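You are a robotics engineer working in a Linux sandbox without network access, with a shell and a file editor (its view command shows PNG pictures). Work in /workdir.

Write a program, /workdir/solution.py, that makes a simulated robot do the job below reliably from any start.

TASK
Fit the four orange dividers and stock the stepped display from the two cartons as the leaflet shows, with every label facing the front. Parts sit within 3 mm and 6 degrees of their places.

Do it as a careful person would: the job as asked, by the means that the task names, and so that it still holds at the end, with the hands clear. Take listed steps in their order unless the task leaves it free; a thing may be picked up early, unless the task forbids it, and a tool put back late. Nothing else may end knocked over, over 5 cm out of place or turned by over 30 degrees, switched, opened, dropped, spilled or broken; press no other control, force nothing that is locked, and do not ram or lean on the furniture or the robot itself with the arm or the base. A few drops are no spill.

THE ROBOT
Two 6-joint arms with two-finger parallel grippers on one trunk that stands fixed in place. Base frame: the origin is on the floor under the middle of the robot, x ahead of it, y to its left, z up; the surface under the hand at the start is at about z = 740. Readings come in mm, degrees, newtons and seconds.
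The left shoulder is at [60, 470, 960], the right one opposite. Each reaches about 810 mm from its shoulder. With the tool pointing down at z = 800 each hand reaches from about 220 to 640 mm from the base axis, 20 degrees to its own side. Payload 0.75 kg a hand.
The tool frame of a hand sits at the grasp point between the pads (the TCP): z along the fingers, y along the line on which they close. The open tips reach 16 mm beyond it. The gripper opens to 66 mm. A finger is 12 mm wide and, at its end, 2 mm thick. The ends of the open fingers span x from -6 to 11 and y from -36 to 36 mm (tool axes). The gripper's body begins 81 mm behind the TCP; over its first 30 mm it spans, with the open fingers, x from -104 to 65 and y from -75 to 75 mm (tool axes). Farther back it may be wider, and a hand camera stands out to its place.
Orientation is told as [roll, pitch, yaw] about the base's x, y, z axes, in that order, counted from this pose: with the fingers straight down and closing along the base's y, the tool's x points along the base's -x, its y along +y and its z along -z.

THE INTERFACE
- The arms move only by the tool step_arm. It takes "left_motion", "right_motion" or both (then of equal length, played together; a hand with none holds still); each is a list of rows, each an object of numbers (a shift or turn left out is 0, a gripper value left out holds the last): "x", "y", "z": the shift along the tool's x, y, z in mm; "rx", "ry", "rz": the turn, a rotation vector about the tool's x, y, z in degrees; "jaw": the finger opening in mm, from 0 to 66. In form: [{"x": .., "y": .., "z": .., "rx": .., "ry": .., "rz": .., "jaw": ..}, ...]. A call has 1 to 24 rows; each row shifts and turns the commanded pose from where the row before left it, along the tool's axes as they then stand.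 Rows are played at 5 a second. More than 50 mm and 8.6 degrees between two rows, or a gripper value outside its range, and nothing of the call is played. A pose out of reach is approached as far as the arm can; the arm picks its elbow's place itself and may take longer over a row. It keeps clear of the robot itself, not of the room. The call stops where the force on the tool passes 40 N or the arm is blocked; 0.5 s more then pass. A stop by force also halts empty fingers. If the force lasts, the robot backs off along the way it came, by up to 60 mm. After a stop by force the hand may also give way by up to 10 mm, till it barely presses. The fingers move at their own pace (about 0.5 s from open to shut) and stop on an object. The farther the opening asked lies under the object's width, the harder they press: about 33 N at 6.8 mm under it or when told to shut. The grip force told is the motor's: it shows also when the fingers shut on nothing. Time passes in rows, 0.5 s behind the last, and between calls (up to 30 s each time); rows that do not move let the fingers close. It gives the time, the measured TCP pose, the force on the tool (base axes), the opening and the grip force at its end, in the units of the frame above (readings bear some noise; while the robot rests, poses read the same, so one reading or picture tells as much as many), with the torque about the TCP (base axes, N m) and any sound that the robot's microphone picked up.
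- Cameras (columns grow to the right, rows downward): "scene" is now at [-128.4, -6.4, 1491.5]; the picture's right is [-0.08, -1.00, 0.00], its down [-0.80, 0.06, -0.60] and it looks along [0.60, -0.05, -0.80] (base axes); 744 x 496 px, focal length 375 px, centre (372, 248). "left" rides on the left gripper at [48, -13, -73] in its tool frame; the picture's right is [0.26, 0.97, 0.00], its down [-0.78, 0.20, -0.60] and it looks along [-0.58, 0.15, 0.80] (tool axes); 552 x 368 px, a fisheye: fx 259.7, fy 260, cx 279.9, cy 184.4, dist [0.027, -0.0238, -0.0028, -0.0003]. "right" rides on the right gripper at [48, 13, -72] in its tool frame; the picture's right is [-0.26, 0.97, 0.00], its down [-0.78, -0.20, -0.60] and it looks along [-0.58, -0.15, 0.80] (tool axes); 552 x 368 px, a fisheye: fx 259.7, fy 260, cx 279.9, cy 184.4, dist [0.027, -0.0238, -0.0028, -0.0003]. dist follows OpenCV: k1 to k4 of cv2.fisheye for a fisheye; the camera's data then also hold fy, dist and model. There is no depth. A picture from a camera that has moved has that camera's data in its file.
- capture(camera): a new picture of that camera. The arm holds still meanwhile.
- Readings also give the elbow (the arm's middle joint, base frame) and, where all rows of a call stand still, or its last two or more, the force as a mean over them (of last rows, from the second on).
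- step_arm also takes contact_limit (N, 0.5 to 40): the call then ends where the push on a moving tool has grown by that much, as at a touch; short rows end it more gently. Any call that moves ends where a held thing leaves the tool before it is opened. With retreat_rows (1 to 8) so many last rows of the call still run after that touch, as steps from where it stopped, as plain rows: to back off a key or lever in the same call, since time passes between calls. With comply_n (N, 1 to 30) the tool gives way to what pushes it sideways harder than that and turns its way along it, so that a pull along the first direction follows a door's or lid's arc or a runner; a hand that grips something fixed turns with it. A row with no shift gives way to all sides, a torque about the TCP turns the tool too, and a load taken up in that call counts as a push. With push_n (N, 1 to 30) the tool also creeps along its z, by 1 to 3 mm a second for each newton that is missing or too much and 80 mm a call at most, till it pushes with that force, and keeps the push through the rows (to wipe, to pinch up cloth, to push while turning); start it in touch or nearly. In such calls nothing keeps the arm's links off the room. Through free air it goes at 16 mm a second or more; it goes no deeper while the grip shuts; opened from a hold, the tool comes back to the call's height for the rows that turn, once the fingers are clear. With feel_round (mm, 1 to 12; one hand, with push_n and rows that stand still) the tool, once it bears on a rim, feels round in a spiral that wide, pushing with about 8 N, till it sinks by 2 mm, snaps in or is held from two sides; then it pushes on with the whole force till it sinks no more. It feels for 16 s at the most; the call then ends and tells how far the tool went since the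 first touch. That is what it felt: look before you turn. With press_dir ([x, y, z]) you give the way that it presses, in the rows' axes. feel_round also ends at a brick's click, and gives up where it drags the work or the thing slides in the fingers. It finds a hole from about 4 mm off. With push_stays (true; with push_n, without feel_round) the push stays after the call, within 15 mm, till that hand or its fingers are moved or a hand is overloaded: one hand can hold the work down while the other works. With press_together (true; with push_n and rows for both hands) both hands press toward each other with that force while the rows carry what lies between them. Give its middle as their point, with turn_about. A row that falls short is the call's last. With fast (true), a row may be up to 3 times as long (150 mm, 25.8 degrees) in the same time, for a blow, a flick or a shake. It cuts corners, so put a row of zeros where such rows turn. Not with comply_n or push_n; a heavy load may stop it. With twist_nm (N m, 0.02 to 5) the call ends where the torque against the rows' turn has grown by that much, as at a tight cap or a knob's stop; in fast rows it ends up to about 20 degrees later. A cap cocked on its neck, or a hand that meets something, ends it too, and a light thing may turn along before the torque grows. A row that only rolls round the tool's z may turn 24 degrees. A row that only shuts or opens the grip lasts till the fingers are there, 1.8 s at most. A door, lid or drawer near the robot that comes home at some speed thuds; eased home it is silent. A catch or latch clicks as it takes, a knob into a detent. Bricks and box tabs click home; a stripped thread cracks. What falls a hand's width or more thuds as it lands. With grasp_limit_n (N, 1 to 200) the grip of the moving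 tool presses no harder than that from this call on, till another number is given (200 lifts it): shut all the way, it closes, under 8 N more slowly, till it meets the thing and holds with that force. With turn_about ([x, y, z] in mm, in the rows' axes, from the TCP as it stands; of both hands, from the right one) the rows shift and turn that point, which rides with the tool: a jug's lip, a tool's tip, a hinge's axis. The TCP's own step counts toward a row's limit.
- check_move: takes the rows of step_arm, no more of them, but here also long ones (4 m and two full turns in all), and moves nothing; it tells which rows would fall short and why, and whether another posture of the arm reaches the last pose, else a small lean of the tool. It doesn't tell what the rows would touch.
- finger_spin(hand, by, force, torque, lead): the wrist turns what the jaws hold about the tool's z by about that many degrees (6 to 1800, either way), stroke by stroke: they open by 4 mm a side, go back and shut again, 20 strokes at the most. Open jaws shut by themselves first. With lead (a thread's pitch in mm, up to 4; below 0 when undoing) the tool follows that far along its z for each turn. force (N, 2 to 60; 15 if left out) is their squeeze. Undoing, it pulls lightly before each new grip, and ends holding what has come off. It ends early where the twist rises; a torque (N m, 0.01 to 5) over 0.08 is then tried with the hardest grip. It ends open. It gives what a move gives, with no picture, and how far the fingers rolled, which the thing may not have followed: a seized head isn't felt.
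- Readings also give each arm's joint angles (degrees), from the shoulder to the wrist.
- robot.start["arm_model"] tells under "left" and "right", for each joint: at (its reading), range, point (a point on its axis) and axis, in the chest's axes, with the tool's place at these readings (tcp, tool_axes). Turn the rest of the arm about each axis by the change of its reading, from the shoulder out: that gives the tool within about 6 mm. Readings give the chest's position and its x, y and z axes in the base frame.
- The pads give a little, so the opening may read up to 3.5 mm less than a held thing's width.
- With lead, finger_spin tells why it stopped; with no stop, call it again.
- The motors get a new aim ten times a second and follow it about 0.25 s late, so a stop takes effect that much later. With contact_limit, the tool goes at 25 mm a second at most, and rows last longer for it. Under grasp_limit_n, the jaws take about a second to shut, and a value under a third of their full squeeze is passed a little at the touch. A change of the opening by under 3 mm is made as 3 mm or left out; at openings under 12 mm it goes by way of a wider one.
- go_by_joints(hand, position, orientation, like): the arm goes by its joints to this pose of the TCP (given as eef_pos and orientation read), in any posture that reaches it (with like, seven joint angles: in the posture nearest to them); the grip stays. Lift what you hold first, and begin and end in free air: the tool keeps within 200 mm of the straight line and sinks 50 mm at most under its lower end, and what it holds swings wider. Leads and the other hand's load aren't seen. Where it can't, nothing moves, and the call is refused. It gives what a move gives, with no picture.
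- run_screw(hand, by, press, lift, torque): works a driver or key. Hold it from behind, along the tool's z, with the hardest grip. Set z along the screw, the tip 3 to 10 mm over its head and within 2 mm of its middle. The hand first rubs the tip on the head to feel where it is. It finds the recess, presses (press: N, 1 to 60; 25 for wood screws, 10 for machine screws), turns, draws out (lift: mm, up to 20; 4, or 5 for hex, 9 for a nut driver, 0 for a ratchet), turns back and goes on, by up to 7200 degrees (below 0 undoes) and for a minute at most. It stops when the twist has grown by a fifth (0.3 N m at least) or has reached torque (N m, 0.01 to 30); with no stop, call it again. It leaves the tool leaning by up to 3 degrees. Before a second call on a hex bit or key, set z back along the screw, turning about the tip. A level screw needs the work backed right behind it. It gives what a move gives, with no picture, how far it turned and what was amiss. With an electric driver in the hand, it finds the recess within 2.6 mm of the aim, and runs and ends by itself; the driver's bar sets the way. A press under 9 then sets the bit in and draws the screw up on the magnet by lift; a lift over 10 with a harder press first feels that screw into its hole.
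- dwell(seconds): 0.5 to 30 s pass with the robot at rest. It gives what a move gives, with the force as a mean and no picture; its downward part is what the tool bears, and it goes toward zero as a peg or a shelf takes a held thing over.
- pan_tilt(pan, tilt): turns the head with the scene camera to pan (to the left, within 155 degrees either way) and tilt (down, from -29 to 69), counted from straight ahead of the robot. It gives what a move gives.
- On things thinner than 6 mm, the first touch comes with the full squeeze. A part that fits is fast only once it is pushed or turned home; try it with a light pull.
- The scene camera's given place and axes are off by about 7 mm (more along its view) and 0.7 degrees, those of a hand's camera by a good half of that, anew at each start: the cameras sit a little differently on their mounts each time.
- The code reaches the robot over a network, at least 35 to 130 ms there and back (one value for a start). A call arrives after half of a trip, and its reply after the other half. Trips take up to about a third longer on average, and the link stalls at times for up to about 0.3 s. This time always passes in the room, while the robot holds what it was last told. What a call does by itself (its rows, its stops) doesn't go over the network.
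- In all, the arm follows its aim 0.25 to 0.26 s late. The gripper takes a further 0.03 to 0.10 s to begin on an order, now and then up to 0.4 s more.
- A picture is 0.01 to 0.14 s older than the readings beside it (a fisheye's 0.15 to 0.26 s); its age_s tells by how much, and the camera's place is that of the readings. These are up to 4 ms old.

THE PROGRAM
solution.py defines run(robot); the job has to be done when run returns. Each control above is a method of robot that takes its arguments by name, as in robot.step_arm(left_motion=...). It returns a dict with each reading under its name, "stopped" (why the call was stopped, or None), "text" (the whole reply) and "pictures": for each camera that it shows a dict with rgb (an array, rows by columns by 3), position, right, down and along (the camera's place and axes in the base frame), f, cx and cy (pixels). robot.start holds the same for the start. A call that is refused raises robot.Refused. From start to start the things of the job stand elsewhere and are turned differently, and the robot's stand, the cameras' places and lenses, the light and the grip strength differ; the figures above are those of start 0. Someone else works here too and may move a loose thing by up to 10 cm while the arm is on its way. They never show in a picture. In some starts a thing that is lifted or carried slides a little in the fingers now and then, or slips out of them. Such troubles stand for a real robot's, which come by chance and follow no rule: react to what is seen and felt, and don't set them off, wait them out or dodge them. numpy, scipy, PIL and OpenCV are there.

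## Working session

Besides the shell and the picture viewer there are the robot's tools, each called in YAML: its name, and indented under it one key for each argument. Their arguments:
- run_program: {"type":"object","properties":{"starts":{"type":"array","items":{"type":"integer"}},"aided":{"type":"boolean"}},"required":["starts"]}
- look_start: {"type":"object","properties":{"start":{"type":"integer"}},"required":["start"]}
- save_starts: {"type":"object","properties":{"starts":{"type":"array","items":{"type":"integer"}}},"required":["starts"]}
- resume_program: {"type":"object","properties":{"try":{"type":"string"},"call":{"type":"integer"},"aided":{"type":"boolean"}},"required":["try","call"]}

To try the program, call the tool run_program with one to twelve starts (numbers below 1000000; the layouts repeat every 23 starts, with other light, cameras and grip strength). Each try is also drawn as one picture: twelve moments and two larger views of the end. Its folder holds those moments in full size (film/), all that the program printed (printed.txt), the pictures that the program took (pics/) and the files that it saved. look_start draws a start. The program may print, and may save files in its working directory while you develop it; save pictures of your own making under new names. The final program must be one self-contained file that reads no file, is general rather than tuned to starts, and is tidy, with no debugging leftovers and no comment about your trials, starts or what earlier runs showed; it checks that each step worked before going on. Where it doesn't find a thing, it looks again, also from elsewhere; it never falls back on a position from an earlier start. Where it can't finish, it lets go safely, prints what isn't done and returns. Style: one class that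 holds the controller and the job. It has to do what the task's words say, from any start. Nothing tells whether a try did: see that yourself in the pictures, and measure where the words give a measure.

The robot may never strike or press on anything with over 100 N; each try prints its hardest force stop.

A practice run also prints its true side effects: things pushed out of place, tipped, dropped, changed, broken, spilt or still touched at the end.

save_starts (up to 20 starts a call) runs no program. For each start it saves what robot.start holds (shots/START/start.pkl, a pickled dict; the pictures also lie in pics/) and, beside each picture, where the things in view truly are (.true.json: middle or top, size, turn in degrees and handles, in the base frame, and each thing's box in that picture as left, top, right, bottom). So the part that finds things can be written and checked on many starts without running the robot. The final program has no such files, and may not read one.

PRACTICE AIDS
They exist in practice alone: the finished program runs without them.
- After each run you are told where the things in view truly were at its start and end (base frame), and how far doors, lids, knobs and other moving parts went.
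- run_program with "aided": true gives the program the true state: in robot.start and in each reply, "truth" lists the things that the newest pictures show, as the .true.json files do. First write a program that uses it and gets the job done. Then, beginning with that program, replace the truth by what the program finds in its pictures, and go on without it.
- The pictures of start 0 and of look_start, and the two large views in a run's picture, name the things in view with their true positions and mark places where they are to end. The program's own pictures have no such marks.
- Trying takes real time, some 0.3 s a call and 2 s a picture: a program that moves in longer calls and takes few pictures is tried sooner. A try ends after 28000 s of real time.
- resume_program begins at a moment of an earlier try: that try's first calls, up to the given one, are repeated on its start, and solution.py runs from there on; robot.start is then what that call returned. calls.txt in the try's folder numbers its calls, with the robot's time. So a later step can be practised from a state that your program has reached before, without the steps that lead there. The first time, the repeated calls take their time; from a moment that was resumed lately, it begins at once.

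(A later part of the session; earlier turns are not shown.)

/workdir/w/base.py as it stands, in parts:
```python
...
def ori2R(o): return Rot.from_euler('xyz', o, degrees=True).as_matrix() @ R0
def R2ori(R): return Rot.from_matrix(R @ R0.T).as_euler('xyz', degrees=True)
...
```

run_program:
  starts: [0]
  aided: true

```text
start 0: the program ran to its end; ended at 31 s after 24 calls; force stops 0; side effects: none; picture: runs/004_start0/film.png
truly, at the start (base frame, mm): shelf divider middle [398.0, 34.0, 772.0], turned -83.0 degrees; shelf divider middle [404.0, -16.0, 772.0], turned -83.0 degrees; shelf divider middle [410.0, -65.0, 772.0], turned -83.0 degrees; shelf divider middle [416.0, -115.0, 772.0], turned -83.0 degrees; baby talc bottle middle [623.0, 451.0, 828.0], turned -29.0 degrees; baby talc bottle middle [664.0, 366.0, 828.0], turned -114.0 degrees; body spray can middle [630.0, -338.0, 808.0], turned -21.0 degrees; body spray can middle [644.0, -427.0, 808.0], turned -126.0 degrees; blue gel bottle middle [560.0, -440.0, 812.0], turned -11.0 degrees; mint toothpaste box middle [562.0, 371.0, 761.0], turned -60.0 degrees; mint toothpaste box middle [494.0, 338.0, 761.0], turned -69.0 degrees; cotton swab tub middle [546.0, -351.0, 787.0], turned -146.0 degrees; cotton swab tub middle [475.0, -452.0, 787.0], turned -41.0 degrees; school glue bottle middle [462.0, -363.0, 798.0], turned -136.0 degrees; divider rest middle [407.0, -40.0, 752.0], turned -83.0 degrees; shallow carton middle [553.0, -395.0, 757.0], turned -81.0 degrees
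truly, at the end (base frame, mm): shelf divider middle [398.0, 34.0, 772.0], turned -83.0 degrees; shelf divider middle [404.0, -16.0, 772.0], turned -83.0 degrees; shelf divider middle [410.0, -65.0, 772.0], turned -83.0 degrees; shelf divider middle [416.0, -115.0, 772.0], turned -83.0 degrees; baby talc bottle middle [623.0, 451.0, 828.0], turned -29.0 degrees; baby talc bottle middle [664.0, 366.0, 828.0], turned -114.0 degrees; body spray can middle [630.0, -338.0, 808.0], turned -21.0 degrees; body spray can middle [644.0, -427.0, 808.0], turned -126.0 degrees; blue gel bottle middle [560.0, -440.0, 812.0], turned -11.0 degrees; mint toothpaste box middle [562.0, 371.0, 761.0], turned -60.0 degrees; mint toothpaste box middle [494.0, 338.0, 761.0], turned -69.0 degrees; cotton swab tub middle [546.0, -351.0, 787.0], turned -146.0 degrees; cotton swab tub middle [475.0, -452.0, 787.0], turned -41.0 degrees; school glue bottle middle [462.0, -363.0, 798.0], turned -136.0 degrees; shallow carton middle [571.0, 376.0, 757.0], turned -64.0 degrees; shallow carton middle [553.0, -395.0, 757.0], turned -81.0 degrees
', 'truth': [{'name': 'shelf divider', 'centre': [398.0, 34.0, 772.0], 'size': [4.0, 68.0, 48.0], 'yaw': -83.0, 'tilt': 0, 'foot_top_z': [748.0, 796.0]}, {'name': 'shelf divider', 'centre': [404.0, -16.0, 772.0], 'size': [4.0, 68.0, 48.0], 'yaw': -83.0, 'tilt': 0, 'foot_top_z': [748.0, 796.0]}, {'name': 'shelf divider', 'centre': [410.0, -65.0, 772.0], 'size': [4.0, 68.0, 48.0], 'yaw': -83.0, 'tilt': 0, 'foot_top_z': [748.0, 796.0]}, {'name': 'shelf divider', 'centre': [416.0, -115.0, 772.0], 'size': [4.0, 68.0, 48.0], 'yaw': -83.0, 'tilt': 0, 'foot_top_z': [748.0, 796.0]}, {'name': 'baby talc bottle', 'centre': [623.0, 451.0, 828.0], 'size': [70.0, 48.0, 168.0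], 'yaw': -29.0, 'tilt': 0, 'foot_top_z': [744.0, 912.0]}, {'name': 'baby talc bottle', 'centre': [664.0, 366.0, 828.0], 'size': [70.0, 48.0, 168.0], 'yaw': -114.0, 'tilt': 0, 'foot_top_z': [744.0, 912.0]}, {'name': 'body spray can', 'centre': [630.0, -338.0, 808.0], 'size': [49.0, 49.0, 128.0], 'yaw': -21.0, 'tilt': 0, 'foot_top_z': [744.0, 872.0]}, {'name': 'body spray can', 'centre': [644.0, -427.0, 808.0], 'size': [49.0, 49.0, 128.0], 'yaw': -126.0, 'tilt': 0, 'foot_top_z': [744.0, 872.0]}, {'name': 'blue gel bottle', 'centre': [560.0, -440.0, 812.0], 'size': [52.0, 52.0, 137.0], 'yaw': -11.0, 'tilt': 0, 'foot_top_z': [744.0, 881.0]}, {'name': 'mint toothpaste box', 'centre': [562.0, 371.0, 761.0], 'size': [146.0, 40.0, 34.0], 'yaw': -60.0, 'tilt': 0, 'foot_top_z': [744.0, 777.0]}, {'name': 'mint toothpaste box', 'centre': [494.0, 338.0, 761.0], 'size': [146.0, 40.0, 34.0], 'yaw': -69.0, 'tilt': 0, 'foot_top_z': [744.0, 777.0]}, {'name': 'cotton swab tub', 'centre': [546.0, -351.0, 787.0], 'size': [55.0, 55.0, 86.0], 'yaw': -146.0, 'tilt': 0, 'foot_top_z': [744.0, 830.0]}, {'name': 'cotton swab tub', 'centre': [475.0, -452.0, 787.0], 'size': [55.0, 55.0, 86.0], 'yaw': -41.0, 'tilt': 0, 'foot_top_z': [744.0, 830.0]}, {'name': 'school glue bottle', 'centre': [462.0, -363.0, 798.0], 'size': [43.0, 32.0, 109.0], 'yaw': -136.0, 'tilt': 0, 'foot_top_z': [744.0, 853.0]}, {'name': 'divider rest', 'centre': [407.0, -40.0, 752.0], 'size': [190.0, 80.0, 24.0], 'yaw': -83.0, 'tilt': 0, 'foot_top_z': [740.0, 764.0]}, {'name': 'shallow carton', 'centre': [571.0, 376.0, 757.0], 'size': [200.0, 270.0, 35.0], 'yaw': -64.0, 'tilt': 0, 'foot_top_z': [740.0, 775.0]}], 'pictures': {}}
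left [ 330  620 1050] err [-2.1 -3.  -8.4] [-1.6  0.3  0.2] q [-29.6, -9.3, 0.0, 104.0, 1.2, 86.4, -29.5] F [-2.9, -0.8, -2.6] t 31.4
```

```bash
cd /workdir; ls runs/004_start0 runs/004_start0/pics; cut -c1-330 runs/004_start0/printed.txt | grep -v "^\[{" | head -100; cat runs/004_start0/calls.txt | cut -c1-200 | head -8
```

```text
runs/004_start0:
calls.txt
film
film.png
log.pkl
pics
printed.txt
solution.py

runs/004_start0/pics:
000_left.json
000_left.png
000_right.json
000_right.png
000_scene.json
000_scene.png
005_scene.json
005_scene.png
007_right.json
007_right.png
009_right.json
009_right.png
012_right.json
012_right.png
014_right.json
014_right.png
016_right.json
016_right.png
017_scene.json
017_scene.png
021_left.json
021_left.png
023_left.json
023_left.png
025_left.json
025_left.png
left [ 330  620 1050] err [-4.7 -2.4 -6. ] [-1.2  0.7  0.2] q [-29.5, -9.6, 0.0, 103.8, 0.7, 87.0, -29.4] F [-3.9, -2.0, -1.8] t 4.0
2.1022748947143555 dict_keys(['stopped', 'text', 'time', 'left_eef_pos', 'left_orientation', 'left_wrist_force', 'left_wrist_torque', 'left_grip_width', 'left_finger_force', 'left_joint angles', 'left_elbow', 'right_eef_pos', 'right_orientation', 'right_wrist_force', 'right_wrist_torque', 'right_grip_width', 'right_finger_force'
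time: 4.0
left_eef_pos: [325.3, 617.6, 1044.0]
left_orientation: [-1.2, 0.7, 0.2]
left_wrist_force: [-3.9, -2.0, -1.8]
left_wrist_torque: [-0.04, 0.12, 0.01]
left_grip_width: 65.9
left_finger_force: 0.1
left_joint angles: [-29.5, -9.6, 0.0, 103.8, 0.7, 87.0, -29.4]
left_elbow: [68.1, 474.0, 1266.1]
right_eef_pos: [404.7, -207.2, 1003.1]
right_orientation: [-0.6, 0.7, 0.2]
right_wrist_force: [1.3, 1.5, 1.9]
right_wrist_torque: [-0.1, 0.08, -0.01]
right_grip_width: 65.9
right_finger_force: 0.1
right_joint angles: [37.3, 15.6, 0.0, 80.1, 0.0, 85.2, 37.0]
right_elbow: [170.0, -386.0, 1233.1]
left joints allow a turn about the tool's z of: [140.0, -200.0]
chest position: [0.2, -0.1, 959.9]
chest axes: [[1.0, 0.0, 0.0], [0.0, 1.0, 0.0], [0.0, 0.0, 1.0]]
head pan, tilt: [-4.6, 53.1]
right [ 330 -650 1050] err [-3.1  1.7 -2.3] [ 1.2  0.1 -0. ] q [-34.3, -6.7, 0.0, 100.0, 0.9, 87.4, -34.4] F [-2.9, 2.5, -2.1] t 7.2
time: 8.4
left_eef_pos: [326.4, 617.9, 1044.5]
left_orientation: [-1.2, 0.6, 0.2]
left_wrist_force: [-2.1, -2.9, -0.6]
left_wrist_torque: [-0.03, 0.09, -0.02]
left_grip_width: 65.9
left_finger_force: 0.0
left_joint angles: [-29.5, -9.5, 0.0, 103.6, 0.7, 87.0, -29.4]
left_elbow: [67.8, 474.9, 1266.2]
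right_eef_pos: [327.3, -648.5, 1048.2]
right_orientation: [1.2, 0.0, 0.0]
right_wrist_force: [-2.7, 1.9, -2.9]
right_wrist_torque: [-0.04, 0.03, -0.03]
right_grip_width: 65.9
right_finger_force: 0.1
right_joint angles: [-34.3, -6.7, 0.0, 99.9, 0.9, 87.4, -34.4]
right_elbow: [79.9, -484.1, 1265.1]
chest position: [0.2, -0.1, 959.9]
chest axes: [[1.0, 0.0, 0.0], [0.0, 1.0, 0.0], [0.0, 0.0, 1.0]]
head pan, tilt: [0.1, 42.0] dict_keys([])
taken
right [ 450 -200 1000] err [-2.9  0.5  2.1] [ 0.4  0.  -0.1] q [34.8, 23.0, 0.0, 69.2, 0.4, 87.6, 4.8] F [-5.2, -3.2, -2.0] t 11.8
right [ 520 -100  950] err [-1.3 -2.9 -0.1] [-0.1  0.2  0. ] q [39.2, 45.1, 0.0, 41.6, -1.5, 83.7, 9.1] F [-7.5, -6.5, -2.1] t 13.3
right [560 -60 930] err [-1.5 -3.1 -0.5] [-0.4  0.6 -0. ] q [40.3, 55.3, 0.0, 27.7, -3.6, 78.0, 10.4] F [-7.3, -6.9, -1.0] t 14.4
right [ 560  -60 1000] err [  1.4   0.4 -14.9] [-0.8  1.3 -0.1] q [44.4, 35.7, 0.0, 61.8, -24.4, 44.4, 36.0] F [7.3, 6.8, -0.3] t 15.8
right [ 600  -60 1050] err [-0.4 -3.1 -0.5] [-0.2  0.5 -0.2] q [42.3, 35.6, 0.0, 55.2, -28.6, 40.6, 35.9] F [-5.5, -6.2, -1.2] t 17.0
right [ 330 -650 1050] err [-1.8  2.4 -3.7] [ 1.4 -0.6 -0.2] q [-34.4, -6.8, 0.0, 100.5, 1.5, 86.7, -34.3] F [-3.2, 3.1, -3.3] t 21.6
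left [ 450  200 1000] err [-2.  -1.2  2.7] [-0.7  0.3 -0.3] q [34.7, 23.3, 0.0, 68.6, 0.6, 88.1, 4.3] F [-4.8, 4.1, -2.3] t 24.7
left [520 100 950] err [-0.4 -1.7  1.6] [-0.4  0.3 -0.2] q [39.3, 46.3, 0.0, 39.0, -1.1, 84.9, 9.2] F [-7.4, 6.0, -2.6] t 26.2
left [560 100 930] err [ 0.1 -1.4 -8.4] [0.3 1.6 0.2] q [37.2, 47.0, 0.0, 45.0, -2.0, 69.7, 7.8] F [5.4, -4.5, 0.0] t 27.3
{'stopped': None, 'text': 'left hand would fall short: row 1 (row 1: the arm is stretched; short by 173.0 mm and 0.0 degrees; no clear posture reaches the last pose from here)', 'left hand would fall short': 'row 1 (row 1: the arm is stretched; short by 173.0 mm and 0.0 degrees; no clear posture reaches the last pose from here)'
left [ 330  620 1050] err [-2.1 -3.  -8.4] [-1.6  0.3  0.2] q [-29.6, -9.3, 0.0, 104.0, 1.2, 86.4, -29.5] F [-2.9, -0.8, -2.6] t 31.4
1 4.0 s step_arm
2 7.2 s step_arm
3 8.4 s pan_tilt
4 8.4 s capture
5 11.8 s step_arm
6 11.9 s capture
7 13.3 s step_arm
8 13.4 s capture
```

View /workdir/runs/004_start0/film.png

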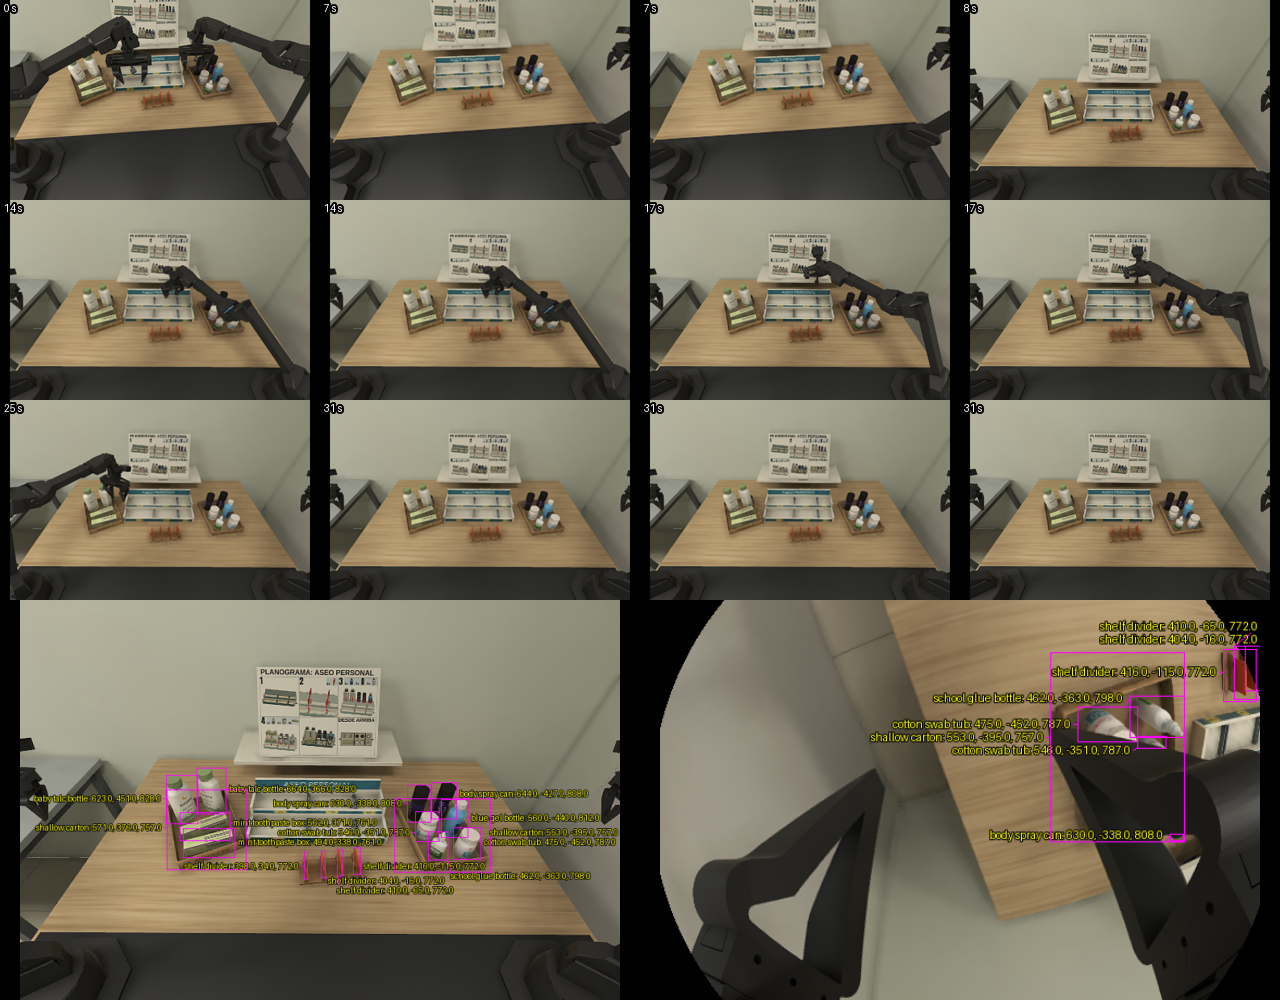

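```bash
cd /workdir; cat > w/mo.py <<'E'
import sys, cv2, numpy as np
# usage: mo.py out cols scale rot files...
out, cols, sc, rot = sys.argv[1], int(sys.argv[2]), float(sys.argv[3]), int(sys.argv[4])
ims=[]
for f in sys.argv[5:]:
    im=cv2.imread(f)
    if rot and im.shape[1]==552: im=im[::-1,::-1].copy()
    im=cv2.resize(im,None,fx=sc,fy=sc,interpolation=cv2.INTER_CUBIC if sc>=1 else cv2.INTER_AREA)
    cv2.putText(im,f.split('/')[-1][:-4],(4,14),0,0.5,(0,255,255),1)
    ims.append(im)
H=max(i.shape[0] for i in ims); W=max(i.shape[1] for i in ims)
ims=[cv2.copyMakeBorder(i,0,H-i.shape[0],0,W-i.shape[1],0) for i in ims]
while len(ims)%cols: ims.append(np.zeros_like(ims[0]))
cv2.imwrite(out,np.vstack([np.hstack(ims[i:i+cols]) for i in range(0,len(ims),cols)]))
E
cd runs/004_start0/pics; python3 /workdir/w/mo.py /workdir/w/a.png 2 1.5 1 009_right.png 012_right.png 014_right.png 016_right.png 023_left.png 025_left.png; grep -A3 "fall short" ../printed.txt | cut -c1-100; sed -n 2p ../printed.txt | cut -c330-
```

```text
{'stopped': None, 'text': 'left hand would fall short: row 1 (row 1: the arm is stretched; short by 
left [ 330  620 1050] err [-2.1 -3.  -8.4] [-1.6  0.3  0.2] q [-29.6, -9.3, 0.0, 104.0, 1.2, 86.4, -
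', 'right_joint angles', 'right_elbow', "left joints allow a turn about the tool's z of", 'chest position', 'chest axes', 'head pan, tilt', 'truth', 'pictures']) dict_keys([])
```

View /workdir/w/a.png

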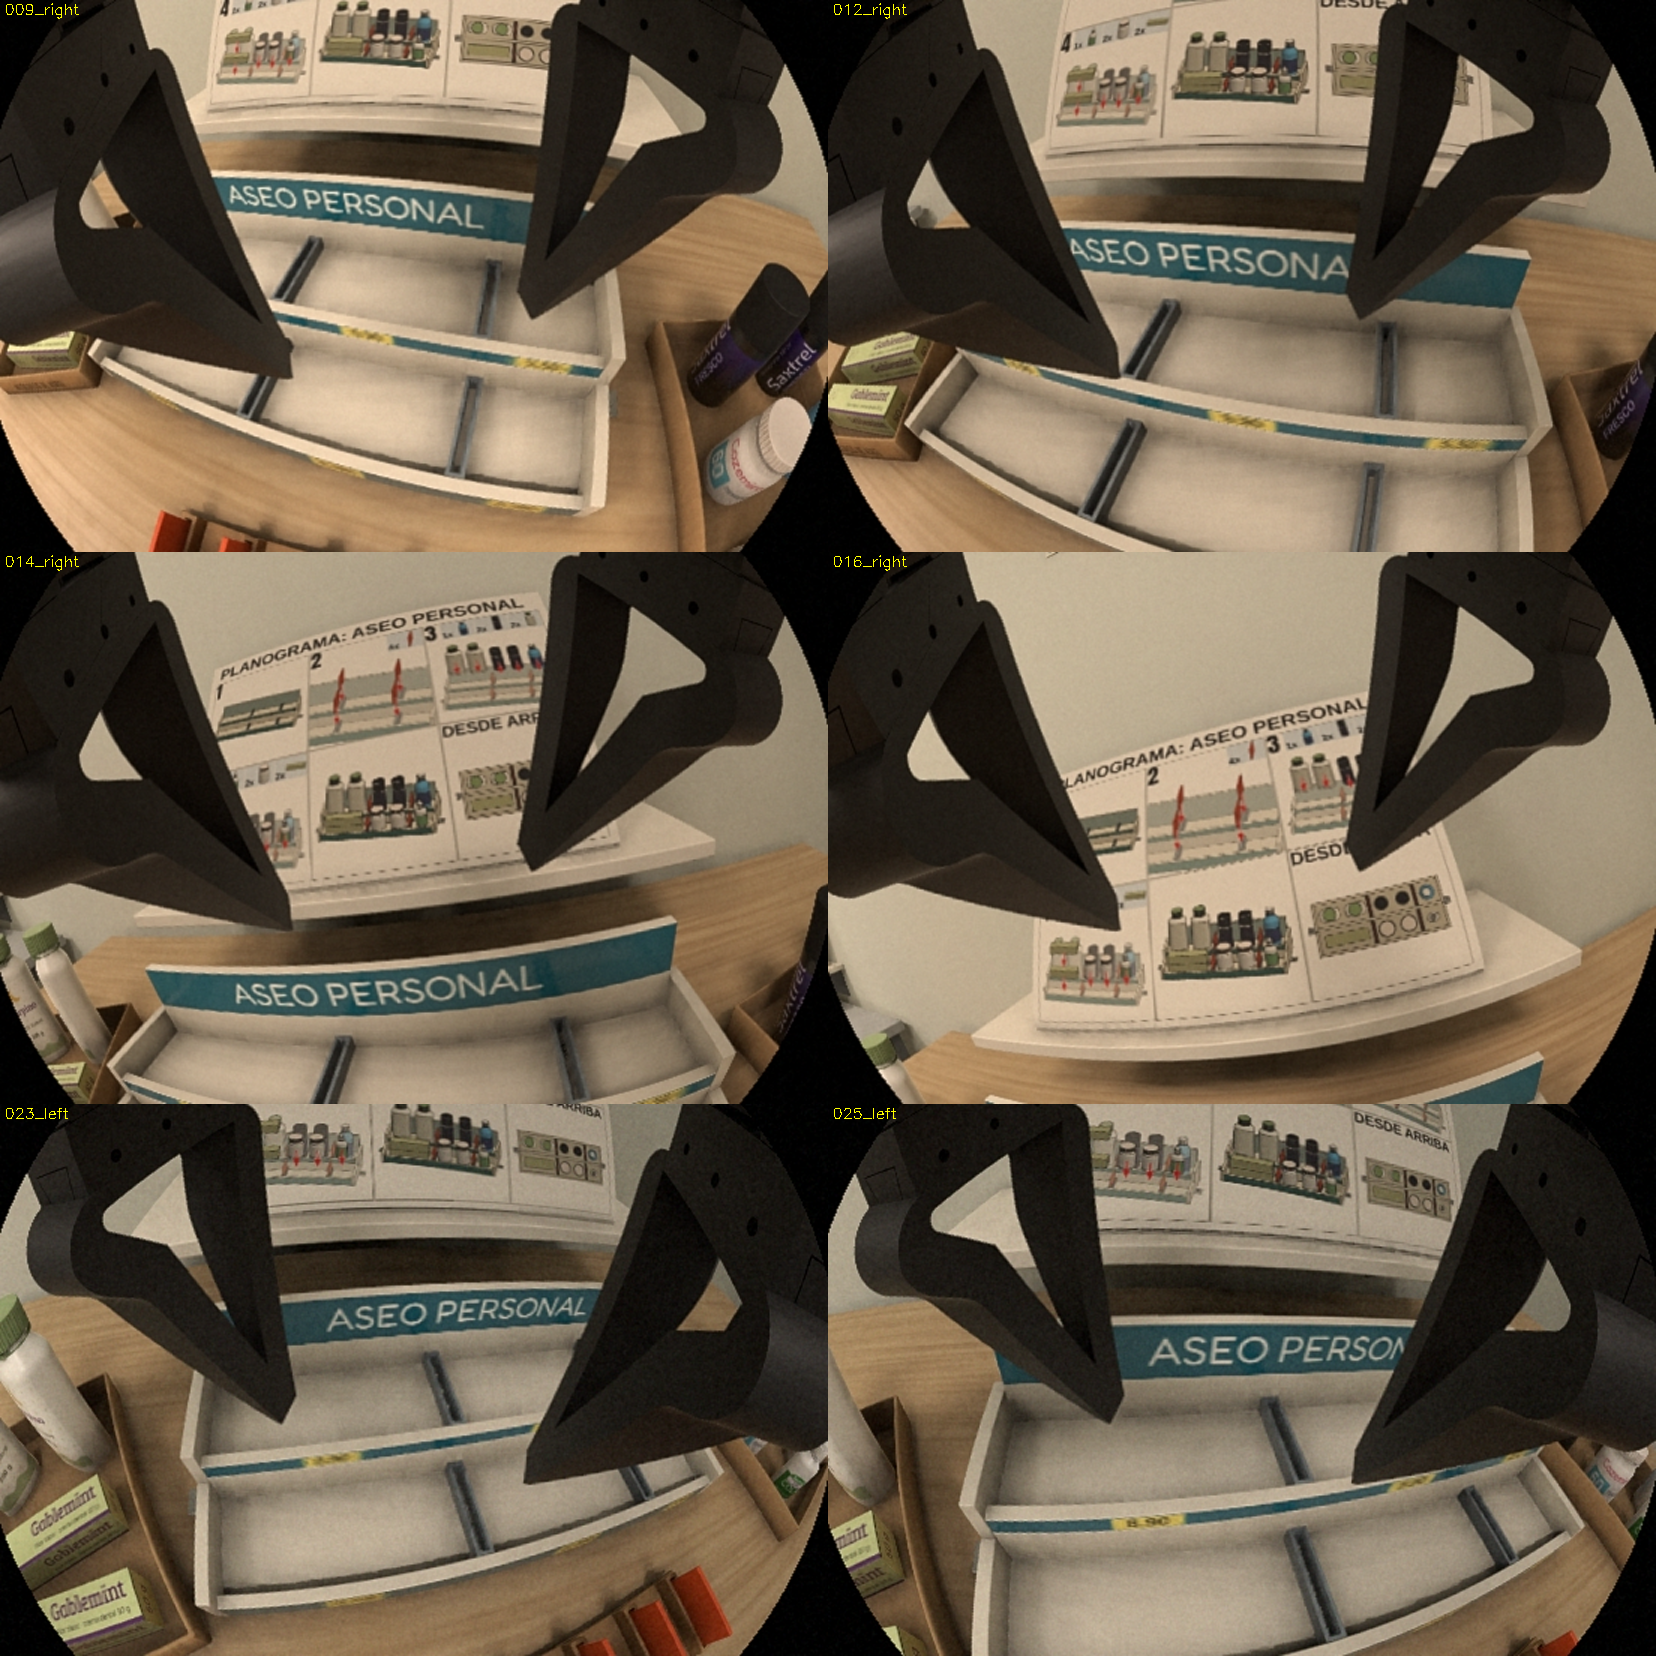

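```bash
cd /workdir; cat > w/zoom.py <<'E'
import sys, cv2, numpy as np
# zoom.py file x0 y0 x1 y1 scale out [rot]
f=sys.argv[1]; x0,y0,x1,y1,s=map(int,sys.argv[2:7]); out=sys.argv[7]
im=cv2.imread(f)
c=cv2.resize(im[y0:y1,x0:x1],None,fx=s,fy=s,interpolation=cv2.INTER_CUBIC)
g=float(sys.argv[8]) if len(sys.argv)>8 else 1
c=(255*(c/255.)**g).astype(np.uint8)
for x in range((x0+19)//20*20,x1,20):
    X=int((x-x0+.5)*s); cv2.line(c,(X,0),(X,8),(0,255,255)); cv2.putText(c,str(x),(X-12,20),0,0.4,(0,255,255))
for y in range((y0+19)//20*20,y1,20):
    Y=int((y-y0+.5)*s); cv2.line(c,(0,Y),(8,Y),(0,255,255)); cv2.putText(c,str(y),(10,Y+4),0,0.4,(0,255,255))
cv2.imwrite(out,c)
E
python3 w/zoom.py runs/004_start0/pics/005_scene.png 260 70 490 360 5 w/a.png
```

```text
(no output)
```

View /workdir/w/a.png

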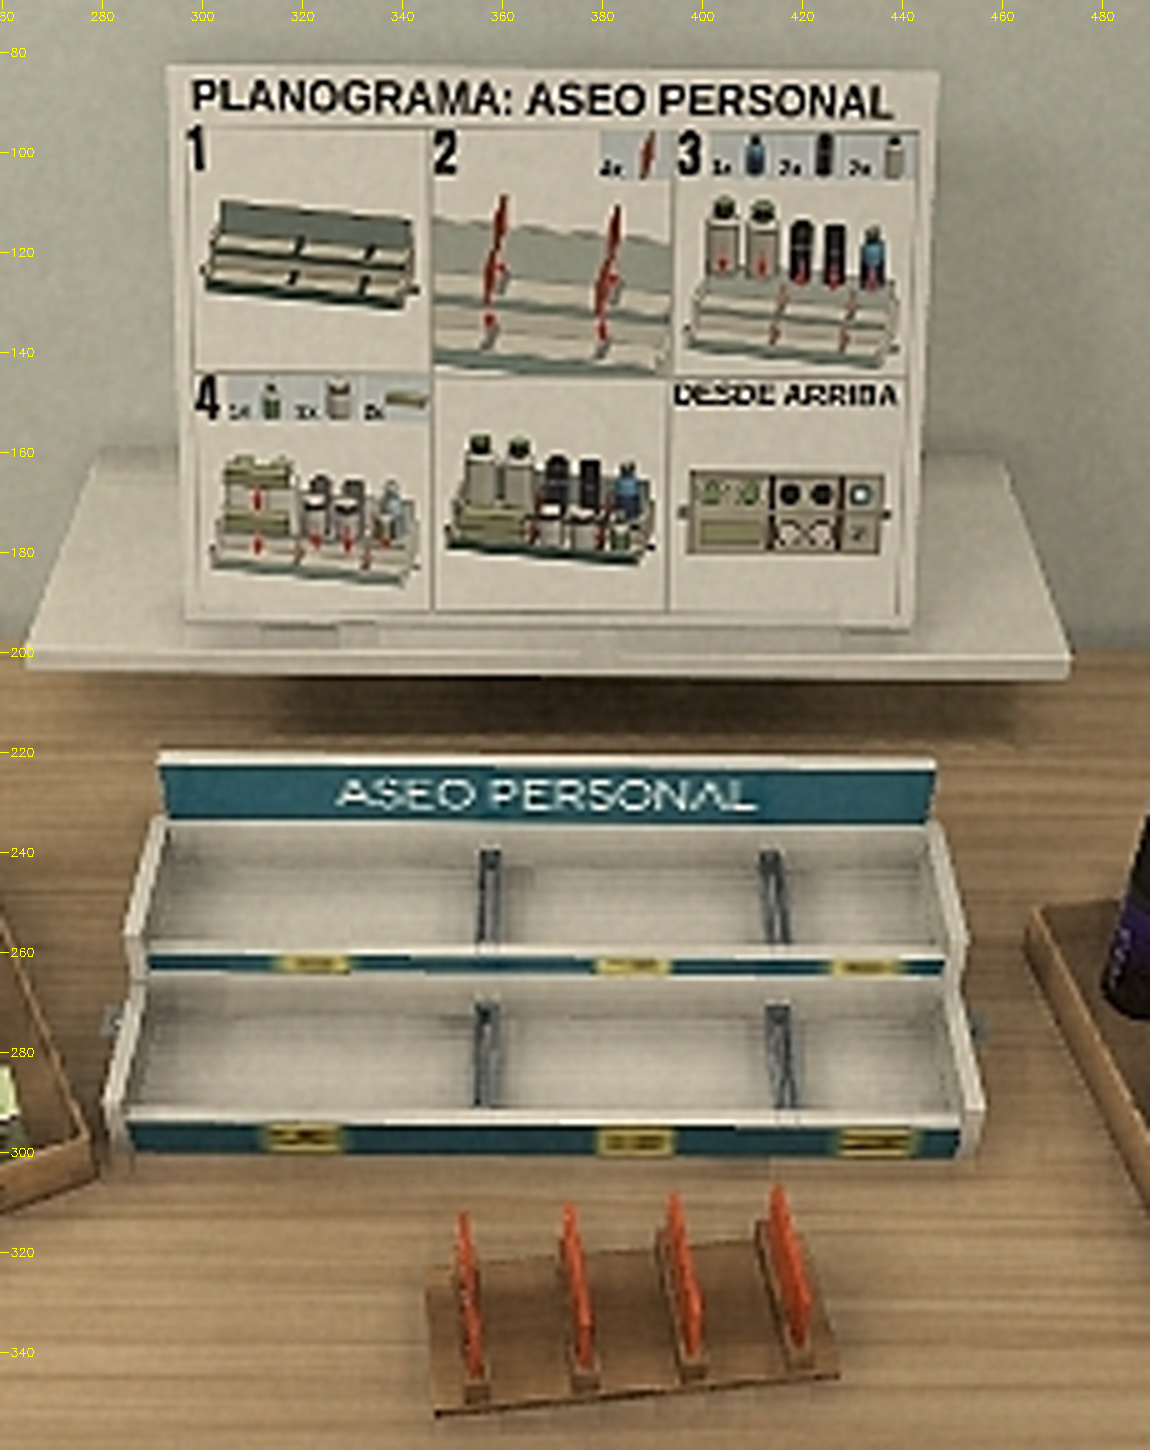

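```bash
cd /workdir; cat > w/geo.py <<'E'
import numpy as np, json, cv2, pickle
from scipy.spatial.transform import Rotation as Rot
np.set_printoptions(suppress=True, precision=2, linewidth=160)
class Cam:
    def __init__(s, d):
        s.p=np.array(d['position'],float)
        M=np.array([d['right'],d['down'],d['along']],float).T
        u,_,vt=np.linalg.svd(M); s.R=u@vt
        s.fx=d['f']; s.fy=d.get('fy',d['f']); s.cx=d['cx']; s.cy=d['cy']
        s.k=np.array(d['dist']) if 'dist' in d else None
        s.rgb=d.get('rgb')
    def projc(s,Q):
        if s.k is None:
            return np.stack([s.fx*Q[...,0]/Q[...,2]+s.cx, s.fy*Q[...,1]/Q[...,2]+s.cy],-1)
        r=np.hypot(Q[...,0],Q[...,1])+1e-12; t=np.arctan2(r,Q[...,2]); t2=t*t; k=s.k
        d=t*(1+t2*(k[0]+t2*(k[1]+t2*(k[2]+t2*k[3]))))/r
        return np.stack([s.fx*Q[...,0]*d+s.cx, s.fy*Q[...,1]*d+s.cy],-1)
    def proj(s,P): return s.projc((np.asarray(P,float)-s.p)@s.R)
    def rayc(s,uv):
        uv=np.asarray(uv,float); x=(uv[...,0]-s.cx)/s.fx; y=(uv[...,1]-s.cy)/s.fy
        if s.k is None:
            v=np.stack([x,y,np.ones_like(x)],-1); return v/np.linalg.norm(v,axis=-1,keepdims=True)
        d=np.hypot(x,y)+1e-12; t=d.copy(); k=s.k
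        for _ in range(8):
            t2=t*t; t=d/(1+t2*(k[0]+t2*(k[1]+t2*(k[2]+t2*k[3]))))
        return np.stack([np.sin(t)*x/d,np.sin(t)*y/d,np.cos(t)],-1)
    def ray(s,uv): return s.rayc(uv)@s.R.T
    def onz(s,uv,z):
        r=s.ray(uv); return s.p+r*((z-s.p[2])/r[...,2])[...,None]
def load(f):
    f=f[:-4] if f.endswith('.png') else f
    d=json.load(open(f+'.json')); d['rgb']=cv2.imread(f+'.png')[:,:,::-1].copy(); return Cam(d)
E
cd w; python3 -c "
from geo import *
c=load('../runs/004_start0/pics/005_scene')
print(c.p,c.R)
f=lambda X,Y:(260+X/5-.5,70+Y/5-.5)
for n,X,Y,z in [('fl',128,1152,740),('fr',960,1158,740),('rest',436,1413,740),('rest',839,1377,740)]:
    print(n,c.onz(f(X,Y),z))
def onx(uv,x):
    r=c.ray(uv); return c.p+r*(x-c.p[0])/r[0]
for n,X,Y,x in [('fl top',128,1122,495),('fl',128,1152,495),('strip2 top',148,954,575),('strip2 bot',148,970,575),('head top',160,765,655),('head bot',165,818,655),('head top',935,770,655)]:
    print(n,onx(f(X,Y),x))
for x in (750,780,810,850): print(x,onx(f(25,652),x),onx(f(1070,657),x),onx(f(185,620),x+20),onx(f(166,66),x+100))
"

```

```text
[-117.4    0.1 1507.9] [[ 0.   -0.67  0.74]
 [-1.   -0.    0.  ]
 [ 0.   -0.74 -0.67]]
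fl [528.28 231.73 740.  ]
fr [ 524.89 -209.18  740.  ]
rest [370.44  60.09 740.  ]
rest [ 390.3  -130.64  740.  ]
fl top [495.   216.24 802.45]
fl [495.   219.79 779.58]
strip2 top [575.   213.92 840.84]
strip2 bot [575.   215.63 829.36]
head top [655.   212.   901.06]
head bot [655.   214.51 865.  ]
head top [ 655.   -193.89  898.25]
750 [750.   302.04 906.49] [ 750.   -282.58  903.78] [770.   214.5  914.52] [ 850.    198.98 1189.23]
780 [780.   312.48 885.69] [ 780.   -292.36  882.88] [800.   221.75 894.46] [ 880.    205.15 1179.35]
810 [810.   322.93 864.89] [ 810.   -302.13  861.99] [830.  229.  874.4] [ 910.    211.32 1169.47]
850 [850.   336.85 837.16] [ 850.   -315.17  834.13] [870.   238.66 847.65] [ 950.    219.54 1156.29]
```

```bash
cd /workdir/w; cat > kin.py <<'E'
import numpy as np
from scipy.spatial.transform import Rotation as Rot
SG={'left':-1,'right':1}
L1=np.hypot(300,60); A1=np.degrees(np.arctan2(60,300)); L2=300.; L3=199.8
def Rz(a): a=np.radians(a); c,s=np.cos(a),np.sin(a); return np.array([[c,-s,0],[s,c,0],[0,0,1]])
def Ry(a): a=np.radians(a); c,s=np.cos(a),np.sin(a); return np.array([[c,0,s],[0,1,0],[-s,0,c]])
def Rx(a): a=np.radians(a); c,s=np.cos(a),np.sin(a); return np.array([[1,0,0],[0,c,-s],[0,s,c]])
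def fk(h,q):
    s=SG[h]; S=np.array([60,-470*s,960.]); B=Rz(s*q[0])
    E=S+B@Ry(q[1]+A1)[:,2]*L1; F=B@Ry(q[1]+q[2]); W=E+F[:,2]*L2
    R=F@Rz(s*q[3])@Ry(q[4])@Rz(s*q[5]); return W+R[:,2]*L3,R
def ik(h,p,R,flip=False):
    s=SG[h]; S=np.array([60,-470*s,960.]); d=np.asarray(p)-R[:,2]*L3-S
    az=np.degrees(np.arctan2(d[1],d[0])); r=np.hypot(d[0],d[1]); D=np.linalg.norm(d)
    c=(D*D-L1*L1-L2*L2)/(2*L1*L2)
    if abs(c)>1: return None
    b=np.arccos(c); u=np.degrees(np.arctan2(r,d[2])-np.arctan2(L2*np.sin(b),L1+L2*c))
    q2=u-A1; q3=np.degrees(b)+A1
    M=(Rz(az)@Ry(q2+q3)).T@R
    g=-1 if flip else 1
    q5=g*np.degrees(np.arccos(np.clip(M[2,2],-1,1)))
    q4=np.degrees(np.arctan2(g*M[1,2],g*M[0,2])); q6=np.degrees(np.arctan2(g*M[2,1],-g*M[2,0]))
    return np.array([s*az,q2,q3,s*q4,q5,s*q6])
E
python3 -c "
from kin import *; from base import *
np.set_printoptions(suppress=True, precision=2, linewidth=160)
L=pickle.load(open('../runs/004_start0/log.pkl','rb'))
for d in L[::2]:
  for h in SG:
    q=np.delete(d[h+'_joint angles'],2); p,R=fk(h,q)
    print(h,p-d[h+'_eef_pos'],R2ori(R)-d[h+'_orientation'],ik(h,d[h+'_eef_pos'],ori2R(d[h+'_orientation']))-q)
from geo import *
for d in L:
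  for h,pc in d['pictures'].items():
    if h=='scene': continue
    c=Cam(pc); R=ori2R(d[h+'_orientation']); print(h,R.T@(c.p-d[h+'_eef_pos']),Rot.from_matrix(R.T@c.R).as_rotvec(degrees=True),pc['age_s'])
for i in range(8):
  d=pickle.load(open(f'../shots/{i}/start.pkl','rb'))
  for h in SG:
    pc=d['pictures'][h]; c=Cam(pc); R=ori2R(d[h+'_orientation']); print(i,h,R.T@(c.p-d[h+'_eef_pos']),Rot.from_matrix(R.T@c.R).as_rotvec(degrees=True),c.fx,c.fy,c.cx,c.cy,pc['dist'].tolist(),d['pictures']['scene']['f'])
"

```

```text
left [0.61 0.04 0.09] [ 0.    0.   -0.06] [-0.05 -0.1   0.12  0.   -0.02  0.01]
right [0.41 0.1  0.14] [0.06 0.02 0.1 ] [ 0.05 -0.06  0.12 -0.06 -0.04  0.15]Traceback (most recent call last):
  File "<string>", line 7, in <module>
    q=np.delete(d[h+'_joint angles'],2); p,R=fk(h,q)
                ~^^^^^^^^^^^^^^^^^^^
KeyError: 'left_joint angles'
```

```bash
cd /workdir/w; python3 -c "
from kin import *; from base import *
np.set_printoptions(suppress=True, precision=2, linewidth=160)
L=pickle.load(open('../runs/004_start0/log.pkl','rb'))
print(L[2].keys())
for d in L:
  for h in SG:
   if d['tag']=='go '+h:
    q=np.delete(d[h+'_joint angles'],2); p,R=fk(h,q)
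    print(h,p-d[h+'_eef_pos'],R2ori(R)-d[h+'_orientation'],ik(h,d[h+'_eef_pos'],ori2R(d[h+'_orientation']))-q, q-ik(h,*d['cmd'][h]))
from geo import *
for a,d in zip(L,L[1:]):
  for h,pc in d['pictures'].items():
    if h=='scene': continue
    c=Cam(pc); R=ori2R(a[h+'_orientation']); print(h,R.T@(c.p-a[h+'_eef_pos']),Rot.from_matrix(R.T@c.R).as_rotvec(degrees=True),pc['age_s'])
for i in range(6):
  d=pickle.load(open(f'../shots/{i}/start.pkl','rb'))
  for h in SG:
    pc=d['pictures'][h]; c=Cam(pc); R=ori2R(d[h+'_orientation']); print(i,h,R.T@(c.p-d[h+'_eef_pos']),Rot.from_matrix(R.T@c.R).as_rotvec(degrees=True),c.fx,c.fy,c.cx,c.cy,pc['dist'].tolist(),d['pictures']['scene']['f'])
"

```

```text
dict_keys(['stopped', 'text', 'taken', 'truth', 'pictures', 'tag', 'cmd'])
left [0.61 0.04 0.09] [ 0.    0.   -0.06] [-0.05 -0.1   0.12  0.   -0.02  0.01] [-0.45 -0.03  1.17  0.7   0.06 -0.35]
right [ 0.58 -0.37  0.22] [-0.06 -0.03  0.05] [-0.03 -0.09  0.14  0.04  0.01  0.03] [-0.61 -0.05  0.46  0.9   0.29 -0.71]
right [ 0.45  0.55 -0.7 ] [0.02 0.03 0.08] [-0.02 -0.18  0.15 -0.02 -0.    0.07] [ 0.1  -0.48  0.49  0.4  -0.21  0.1 ]
right [-0.   0.3 -0.3] [0.03 0.08 0.14] [ 0.   -0.16  0.24 -0.07 -0.16  0.15] [-0.16 -0.66  1.26  0.13 -0.34 -0.29]
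right [ 0.26 -0.01 -0.02] [-0.06 -0.03  0.09] [ 0.01 -0.06  0.11  0.03 -0.02  0.08] [-0.15 -0.46  0.85  0.04  0.28 -0.21]
right [ 0.65  0.42 -0.5 ] [-0.06 -0.03  0.06] [ 0.01 -0.19  0.22  0.03 -0.01  0.03] [-0.16  1.73 -0.74  0.62  0.38 -0.47]
right [ 0.42  0.33 -0.95] [-0.12  0.09  0.14] [ 0.01 -0.19  0.2  -0.09 -0.07  0.16] [-0.21 -0.14  0.21  0.48  0.42 -0.5 ]
right [ 0.47 -0.03 -0.39] [0.06 0.09 0.  ] [-0.04 -0.15  0.09 -0.   -0.04 -0.04] [-0.71 -0.15  0.96  1.5  -0.41 -0.61]
left [ 0.18 -0.13 -0.63] [ 0.1   0.15 -0.08] [-0.04 -0.17  0.15  0.09 -0.13  0.04] [ 0.   -0.18 -0.11  0.6   0.29 -0.4 ]
left [0.42 0.11 0.02] [0.02 0.05 0.04] [ 0.03 -0.18  0.34  0.01 -0.21 -0.  ] [-0.06  0.54 -1.34  0.53  0.86 -0.19]
left [-0.    0.01 -0.93] [ 0.12  0.1  -0.11] [-0.02 -0.13  0.09  0.08 -0.07  0.06] [-0.1   2.05 -2.37  0.69  1.85 -0.08]
left [ 0.13  0.46 -0.15] [ 0.02  0.07 -0.02] [ 0.03 -0.1   0.08  0.05 -0.03  0.04] [-0.55  0.27  1.37  1.2  -0.54 -0.45]
right [ 46.89  13.41 -71.37] [-25.75 -33.52 100.82] 0.211
right [ 47.11  13.73 -71.46] [-25.86 -33.44 100.75] 0.197
right [ 47.47  13.25 -71.32] [-25.82 -33.56 100.73] 0.195
right [ 48.12  13.32 -71.26] [-25.75 -33.53 100.69] 0.215
right [ 48.54  13.18 -71.17] [-25.73 -33.47 100.69] 0.213
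left [ 47.56 -11.83 -71.84] [-31.27 -23.98  72.45] 0.216
left [ 47.05 -11.78 -71.86] [-31.32 -24.07  72.42] 0.212
left [ 47.89 -11.89 -71.69] [-31.28 -24.05  72.51] 0.21
0 left [ 47.16 -12.07 -71.94] [-31.18 -24.    72.49] 259.7 260.0 279.9 184.4 [0.027, -0.0238, -0.0028, -0.0003] 374.6
0 right [ 47.96  13.71 -71.88] [-25.77 -33.45 100.79] 259.7 260.0 279.9 184.4 [0.027, -0.0238, -0.0028, -0.0003] 374.6
1 left [ 47.38 -13.44 -71.7 ] [-31.23 -24.02  72.4 ] 259.7 260.0 279.9 184.4 [0.027, -0.0238, -0.0028, -0.0003] 314.4
1 right [ 47.53  12.5  -71.59] [-25.78 -33.37 100.81] 259.7 260.0 279.9 184.4 [0.027, -0.0238, -0.0028, -0.0003] 314.4
2 left [ 49.75 -13.44 -71.29] [-31.18 -24.09  72.41] 259.7 260.0 279.9 184.4 [0.027, -0.0238, -0.0028, -0.0003] 290.3
2 right [ 48.84  11.59 -71.77] [-25.74 -33.42 100.78] 259.7 260.0 279.9 184.4 [0.027, -0.0238, -0.0028, -0.0003] 290.3
3 left [ 49.68 -12.83 -71.69] [-31.1  -24.06  72.4 ] 259.7 260.0 279.9 184.4 [0.027, -0.0238, -0.0028, -0.0003] 298.8
3 right [ 49.16  12.56 -71.82] [-25.65 -33.39 100.86] 259.7 260.0 279.9 184.4 [0.027, -0.0238, -0.0028, -0.0003] 298.8
4 left [ 47.23 -12.84 -71.86] [-31.2  -24.03  72.39] 259.7 260.0 279.9 184.4 [0.027, -0.0238, -0.0028, -0.0003] 321.7
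4 right [ 47.46  13.18 -71.92] [-25.69 -33.47 100.78] 259.7 260.0 279.9 184.4 [0.027, -0.0238, -0.0028, -0.0003] 321.7
5 left [ 47.45 -11.97 -71.54] [-31.06 -23.97  72.55] 259.7 260.0 279.9 184.4 [0.027, -0.0238, -0.0028, -0.0003] 371.6
5 right [ 48.1   13.74 -71.5 ] [-25.69 -33.34 100.84] 259.7 260.0 279.9 184.4 [0.027, -0.0238, -0.0028, -0.0003] 371.6
```

```bash
cd /workdir/w; python3 -c "
from geo import *
for i in range(23):
    d=pickle.load(open(f'../shots/{i}/start.pkl','rb')); c=Cam(d['pictures']['scene'])
    im=c.rgb.astype(float)+8; r,g,b=im.transpose(2,0,1)
    m=(g/r>1.5)&(b/r>1.5)&(b/g<1.25)&(g>45)
    v,u=np.nonzero(m); P=c.onz(np.stack([u,v],-1),750.)
    P=P[(abs(P[:,1])<380)&(P[:,0]<800)]
    best=None
    for a in np.arange(-25,25,.5):
        t=P[:,0]*np.cos(np.radians(a))+P[:,1]*np.sin(np.radians(a))
        h,e=np.histogram(t,np.arange(350,800,4)); h=np.convolve(h,np.ones(5),'same'); h[e[:-1]>np.percentile(t,5)+60]=0
        if best is None or h.max()>best[0]: best=(h.max(),a,e[h.argmax()]+2)
    n,a,t0=best; t=P[:,0]*np.cos(np.radians(a))+P[:,1]*np.sin(np.radians(a)); s=-P[:,0]*np.sin(np.radians(a))+P[:,1]*np.cos(np.radians(a))
    s=s[abs(t-t0)<12]; sm=s.min()+212
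    print(i,n,a,np.array([t0*np.cos(np.radians(a))-sm*np.sin(np.radians(a)),t0*np.sin(np.radians(a))+sm*np.cos(np.radians(a))]).round(),np.ptp(s).round(),c.fx,d['head pan, tilt'],c.p,d['left_eef_pos'],d['right_eef_pos'])
"

```

```text
0 277.0 -1.5 [532.   8.] 428.0 374.6 [-4.6, 53.1] [-128.4   -6.4 1491.5] [282.5, 55.1, 1065.4] [404.5, -207.5, 1003.3]
1 59.0 -2.0 [536.  -9.] 421.0 314.4 [11.3, 52.5] [-129.    15.7 1492.4] [331.3, 121.5, 1003.6] [302.6, -738.3, 995.7]
2 127.0 0.0 [584. -44.] 419.0 290.3 [3.4, 54.0] [-129.2    4.7 1490.3] [281.5, 63.7, 1059.0] [352.1, -223.0, 1081.0]
3 77.0 -1.0 [508. -15.] 351.0 298.8 [-4.6, 59.4] [-135.8   -5.7 1483.2] [351.9, 1.9, 1001.6] [341.4, -302.5, 1095.9]
4 128.0 -1.0 [531. -44.] 425.0 321.7 [-11.7, 43.7] [-120.5  -17.8 1505.2] [287.1, 28.0, 1064.1] [394.1, -302.3, 1069.0]
5 86.0 -2.5 [512.  -1.] 410.0 371.6 [-2.2, 47.7] [-122.5   -3.2 1499.3] [276.7, 83.1, 1073.8] [286.8, -754.3, 1078.1]
6 32.0 -2.5 [497.  20.] 395.0 321.6 [0.5, 45.7] [-120.6    0.8 1502.1] [341.6, 86.8, 1002.7] [294.9, -745.2, 994.6]
7 28.0 -3.0 [513.   1.] 398.0 315.0 [-3.4, 55.4] [-130.9   -4.5 1488.4] [334.8, 110.6, 1032.2] [356.4, -217.2, 1042.4]
8 18.0 -3.0 [513.  88.] 327.0 341.1 [1.3, 51.6] [-126.4    1.9 1493.6] [285.0, 42.3, 1038.5] [277.5, -758.6, 1089.2]
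9 26.0 -2.5 [512.  78.] 339.0 332.4 [3.8, 49.8] [-124.7    5.5 1496.3] [278.4, 75.6, 1066.5] [386.7, -287.8, 1058.8]
10 251.0 -1.0 [504.  -1.] 419.0 371.5 [-1.1, 39.5] [-115.3   -1.8 1511.9] [334.2, 111.3, 1003.6] [323.5, -140.3, 1003.7]
11 145.0 -1.5 [529.  49.] 416.0 290.8 [1.4, 49.3] [-124.     2.  1496.9] [270.6, 100.2, 1062.0] [296.9, -744.8, 1035.5]
12 180.0 -1.5 [507. -41.] 415.0 358.4 [-0.6, 41.4] [-116.9   -1.  1508.9] [350.6, 34.6, 1002.3] [374.1, -247.7, 1036.4]
13 200.0 -1.5 [521.  15.] 416.0 351.0 [2.1, 40.9] [-116.5    3.4 1509.7] [331.2, 122.4, 1034.9] [310.2, -731.8, 1015.5]
14 88.0 -2.0 [512.   3.] 402.0 292.5 [-1.9, 45.0] [-119.9   -2.9 1503.3] [328.2, 131.4, 1054.4] [346.3, -233.1, 1069.3]
15 39.0 -2.5 [517. 105.] 323.0 348.6 [-5.8, 52.6] [-128.    -8.  1492.2] [329.1, 127.5, 1056.7] [381.7, -264.6, 1068.0]
16 48.0 -2.5 [521. 111.] 415.0 279.5 [4.2, 52.8] [-128.     5.8 1491.9] [319.3, 152.0, 1049.1] [322.8, -141.6, 1045.3]
17 145.0 -1.0 [516.  -2.] 405.0 288.4 [4.7, 49.9] [-124.9    6.8 1496. ] [344.4, 75.1, 1002.5] [307.4, -174.2, 1085.0]
18 60.0 0.0 [788.  54.] 130.0 283.6 [0.1, 41.9] [-117.2    0.1 1508.1] [332.8, 118.6, 1047.7] [365.0, -202.5, 1028.0]
19 174.0 -1.0 [500.   2.] 413.0 329.3 [1.5, 44.2] [-119.3    2.4 1504.4] [332.3, 118.9, 1003.6] [372.2, -188.0, 1003.8]
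20 117.0 -1.0 [523. -83.] 421.0 372.4 [-4.6, 47.2] [-122.3   -6.8 1499.9] [349.3, 44.3, 1002.4] [340.5, -305.0, 1087.7]
21 155.0 0.0 [784.  50.] 294.0 311.0 [-0.1, 38.4] [-114.5   -0.1 1513.6] [325.8, 136.7, 1040.0] [347.9, -231.5, 1064.2]
22 55.0 -1.0 [500.  15.] 406.0 315.6 [5.8, 46.0] [-121.3    8.7 1501.7] [268.7, 106.9, 1069.6] [261.3, -123.1, 1082.5]
```

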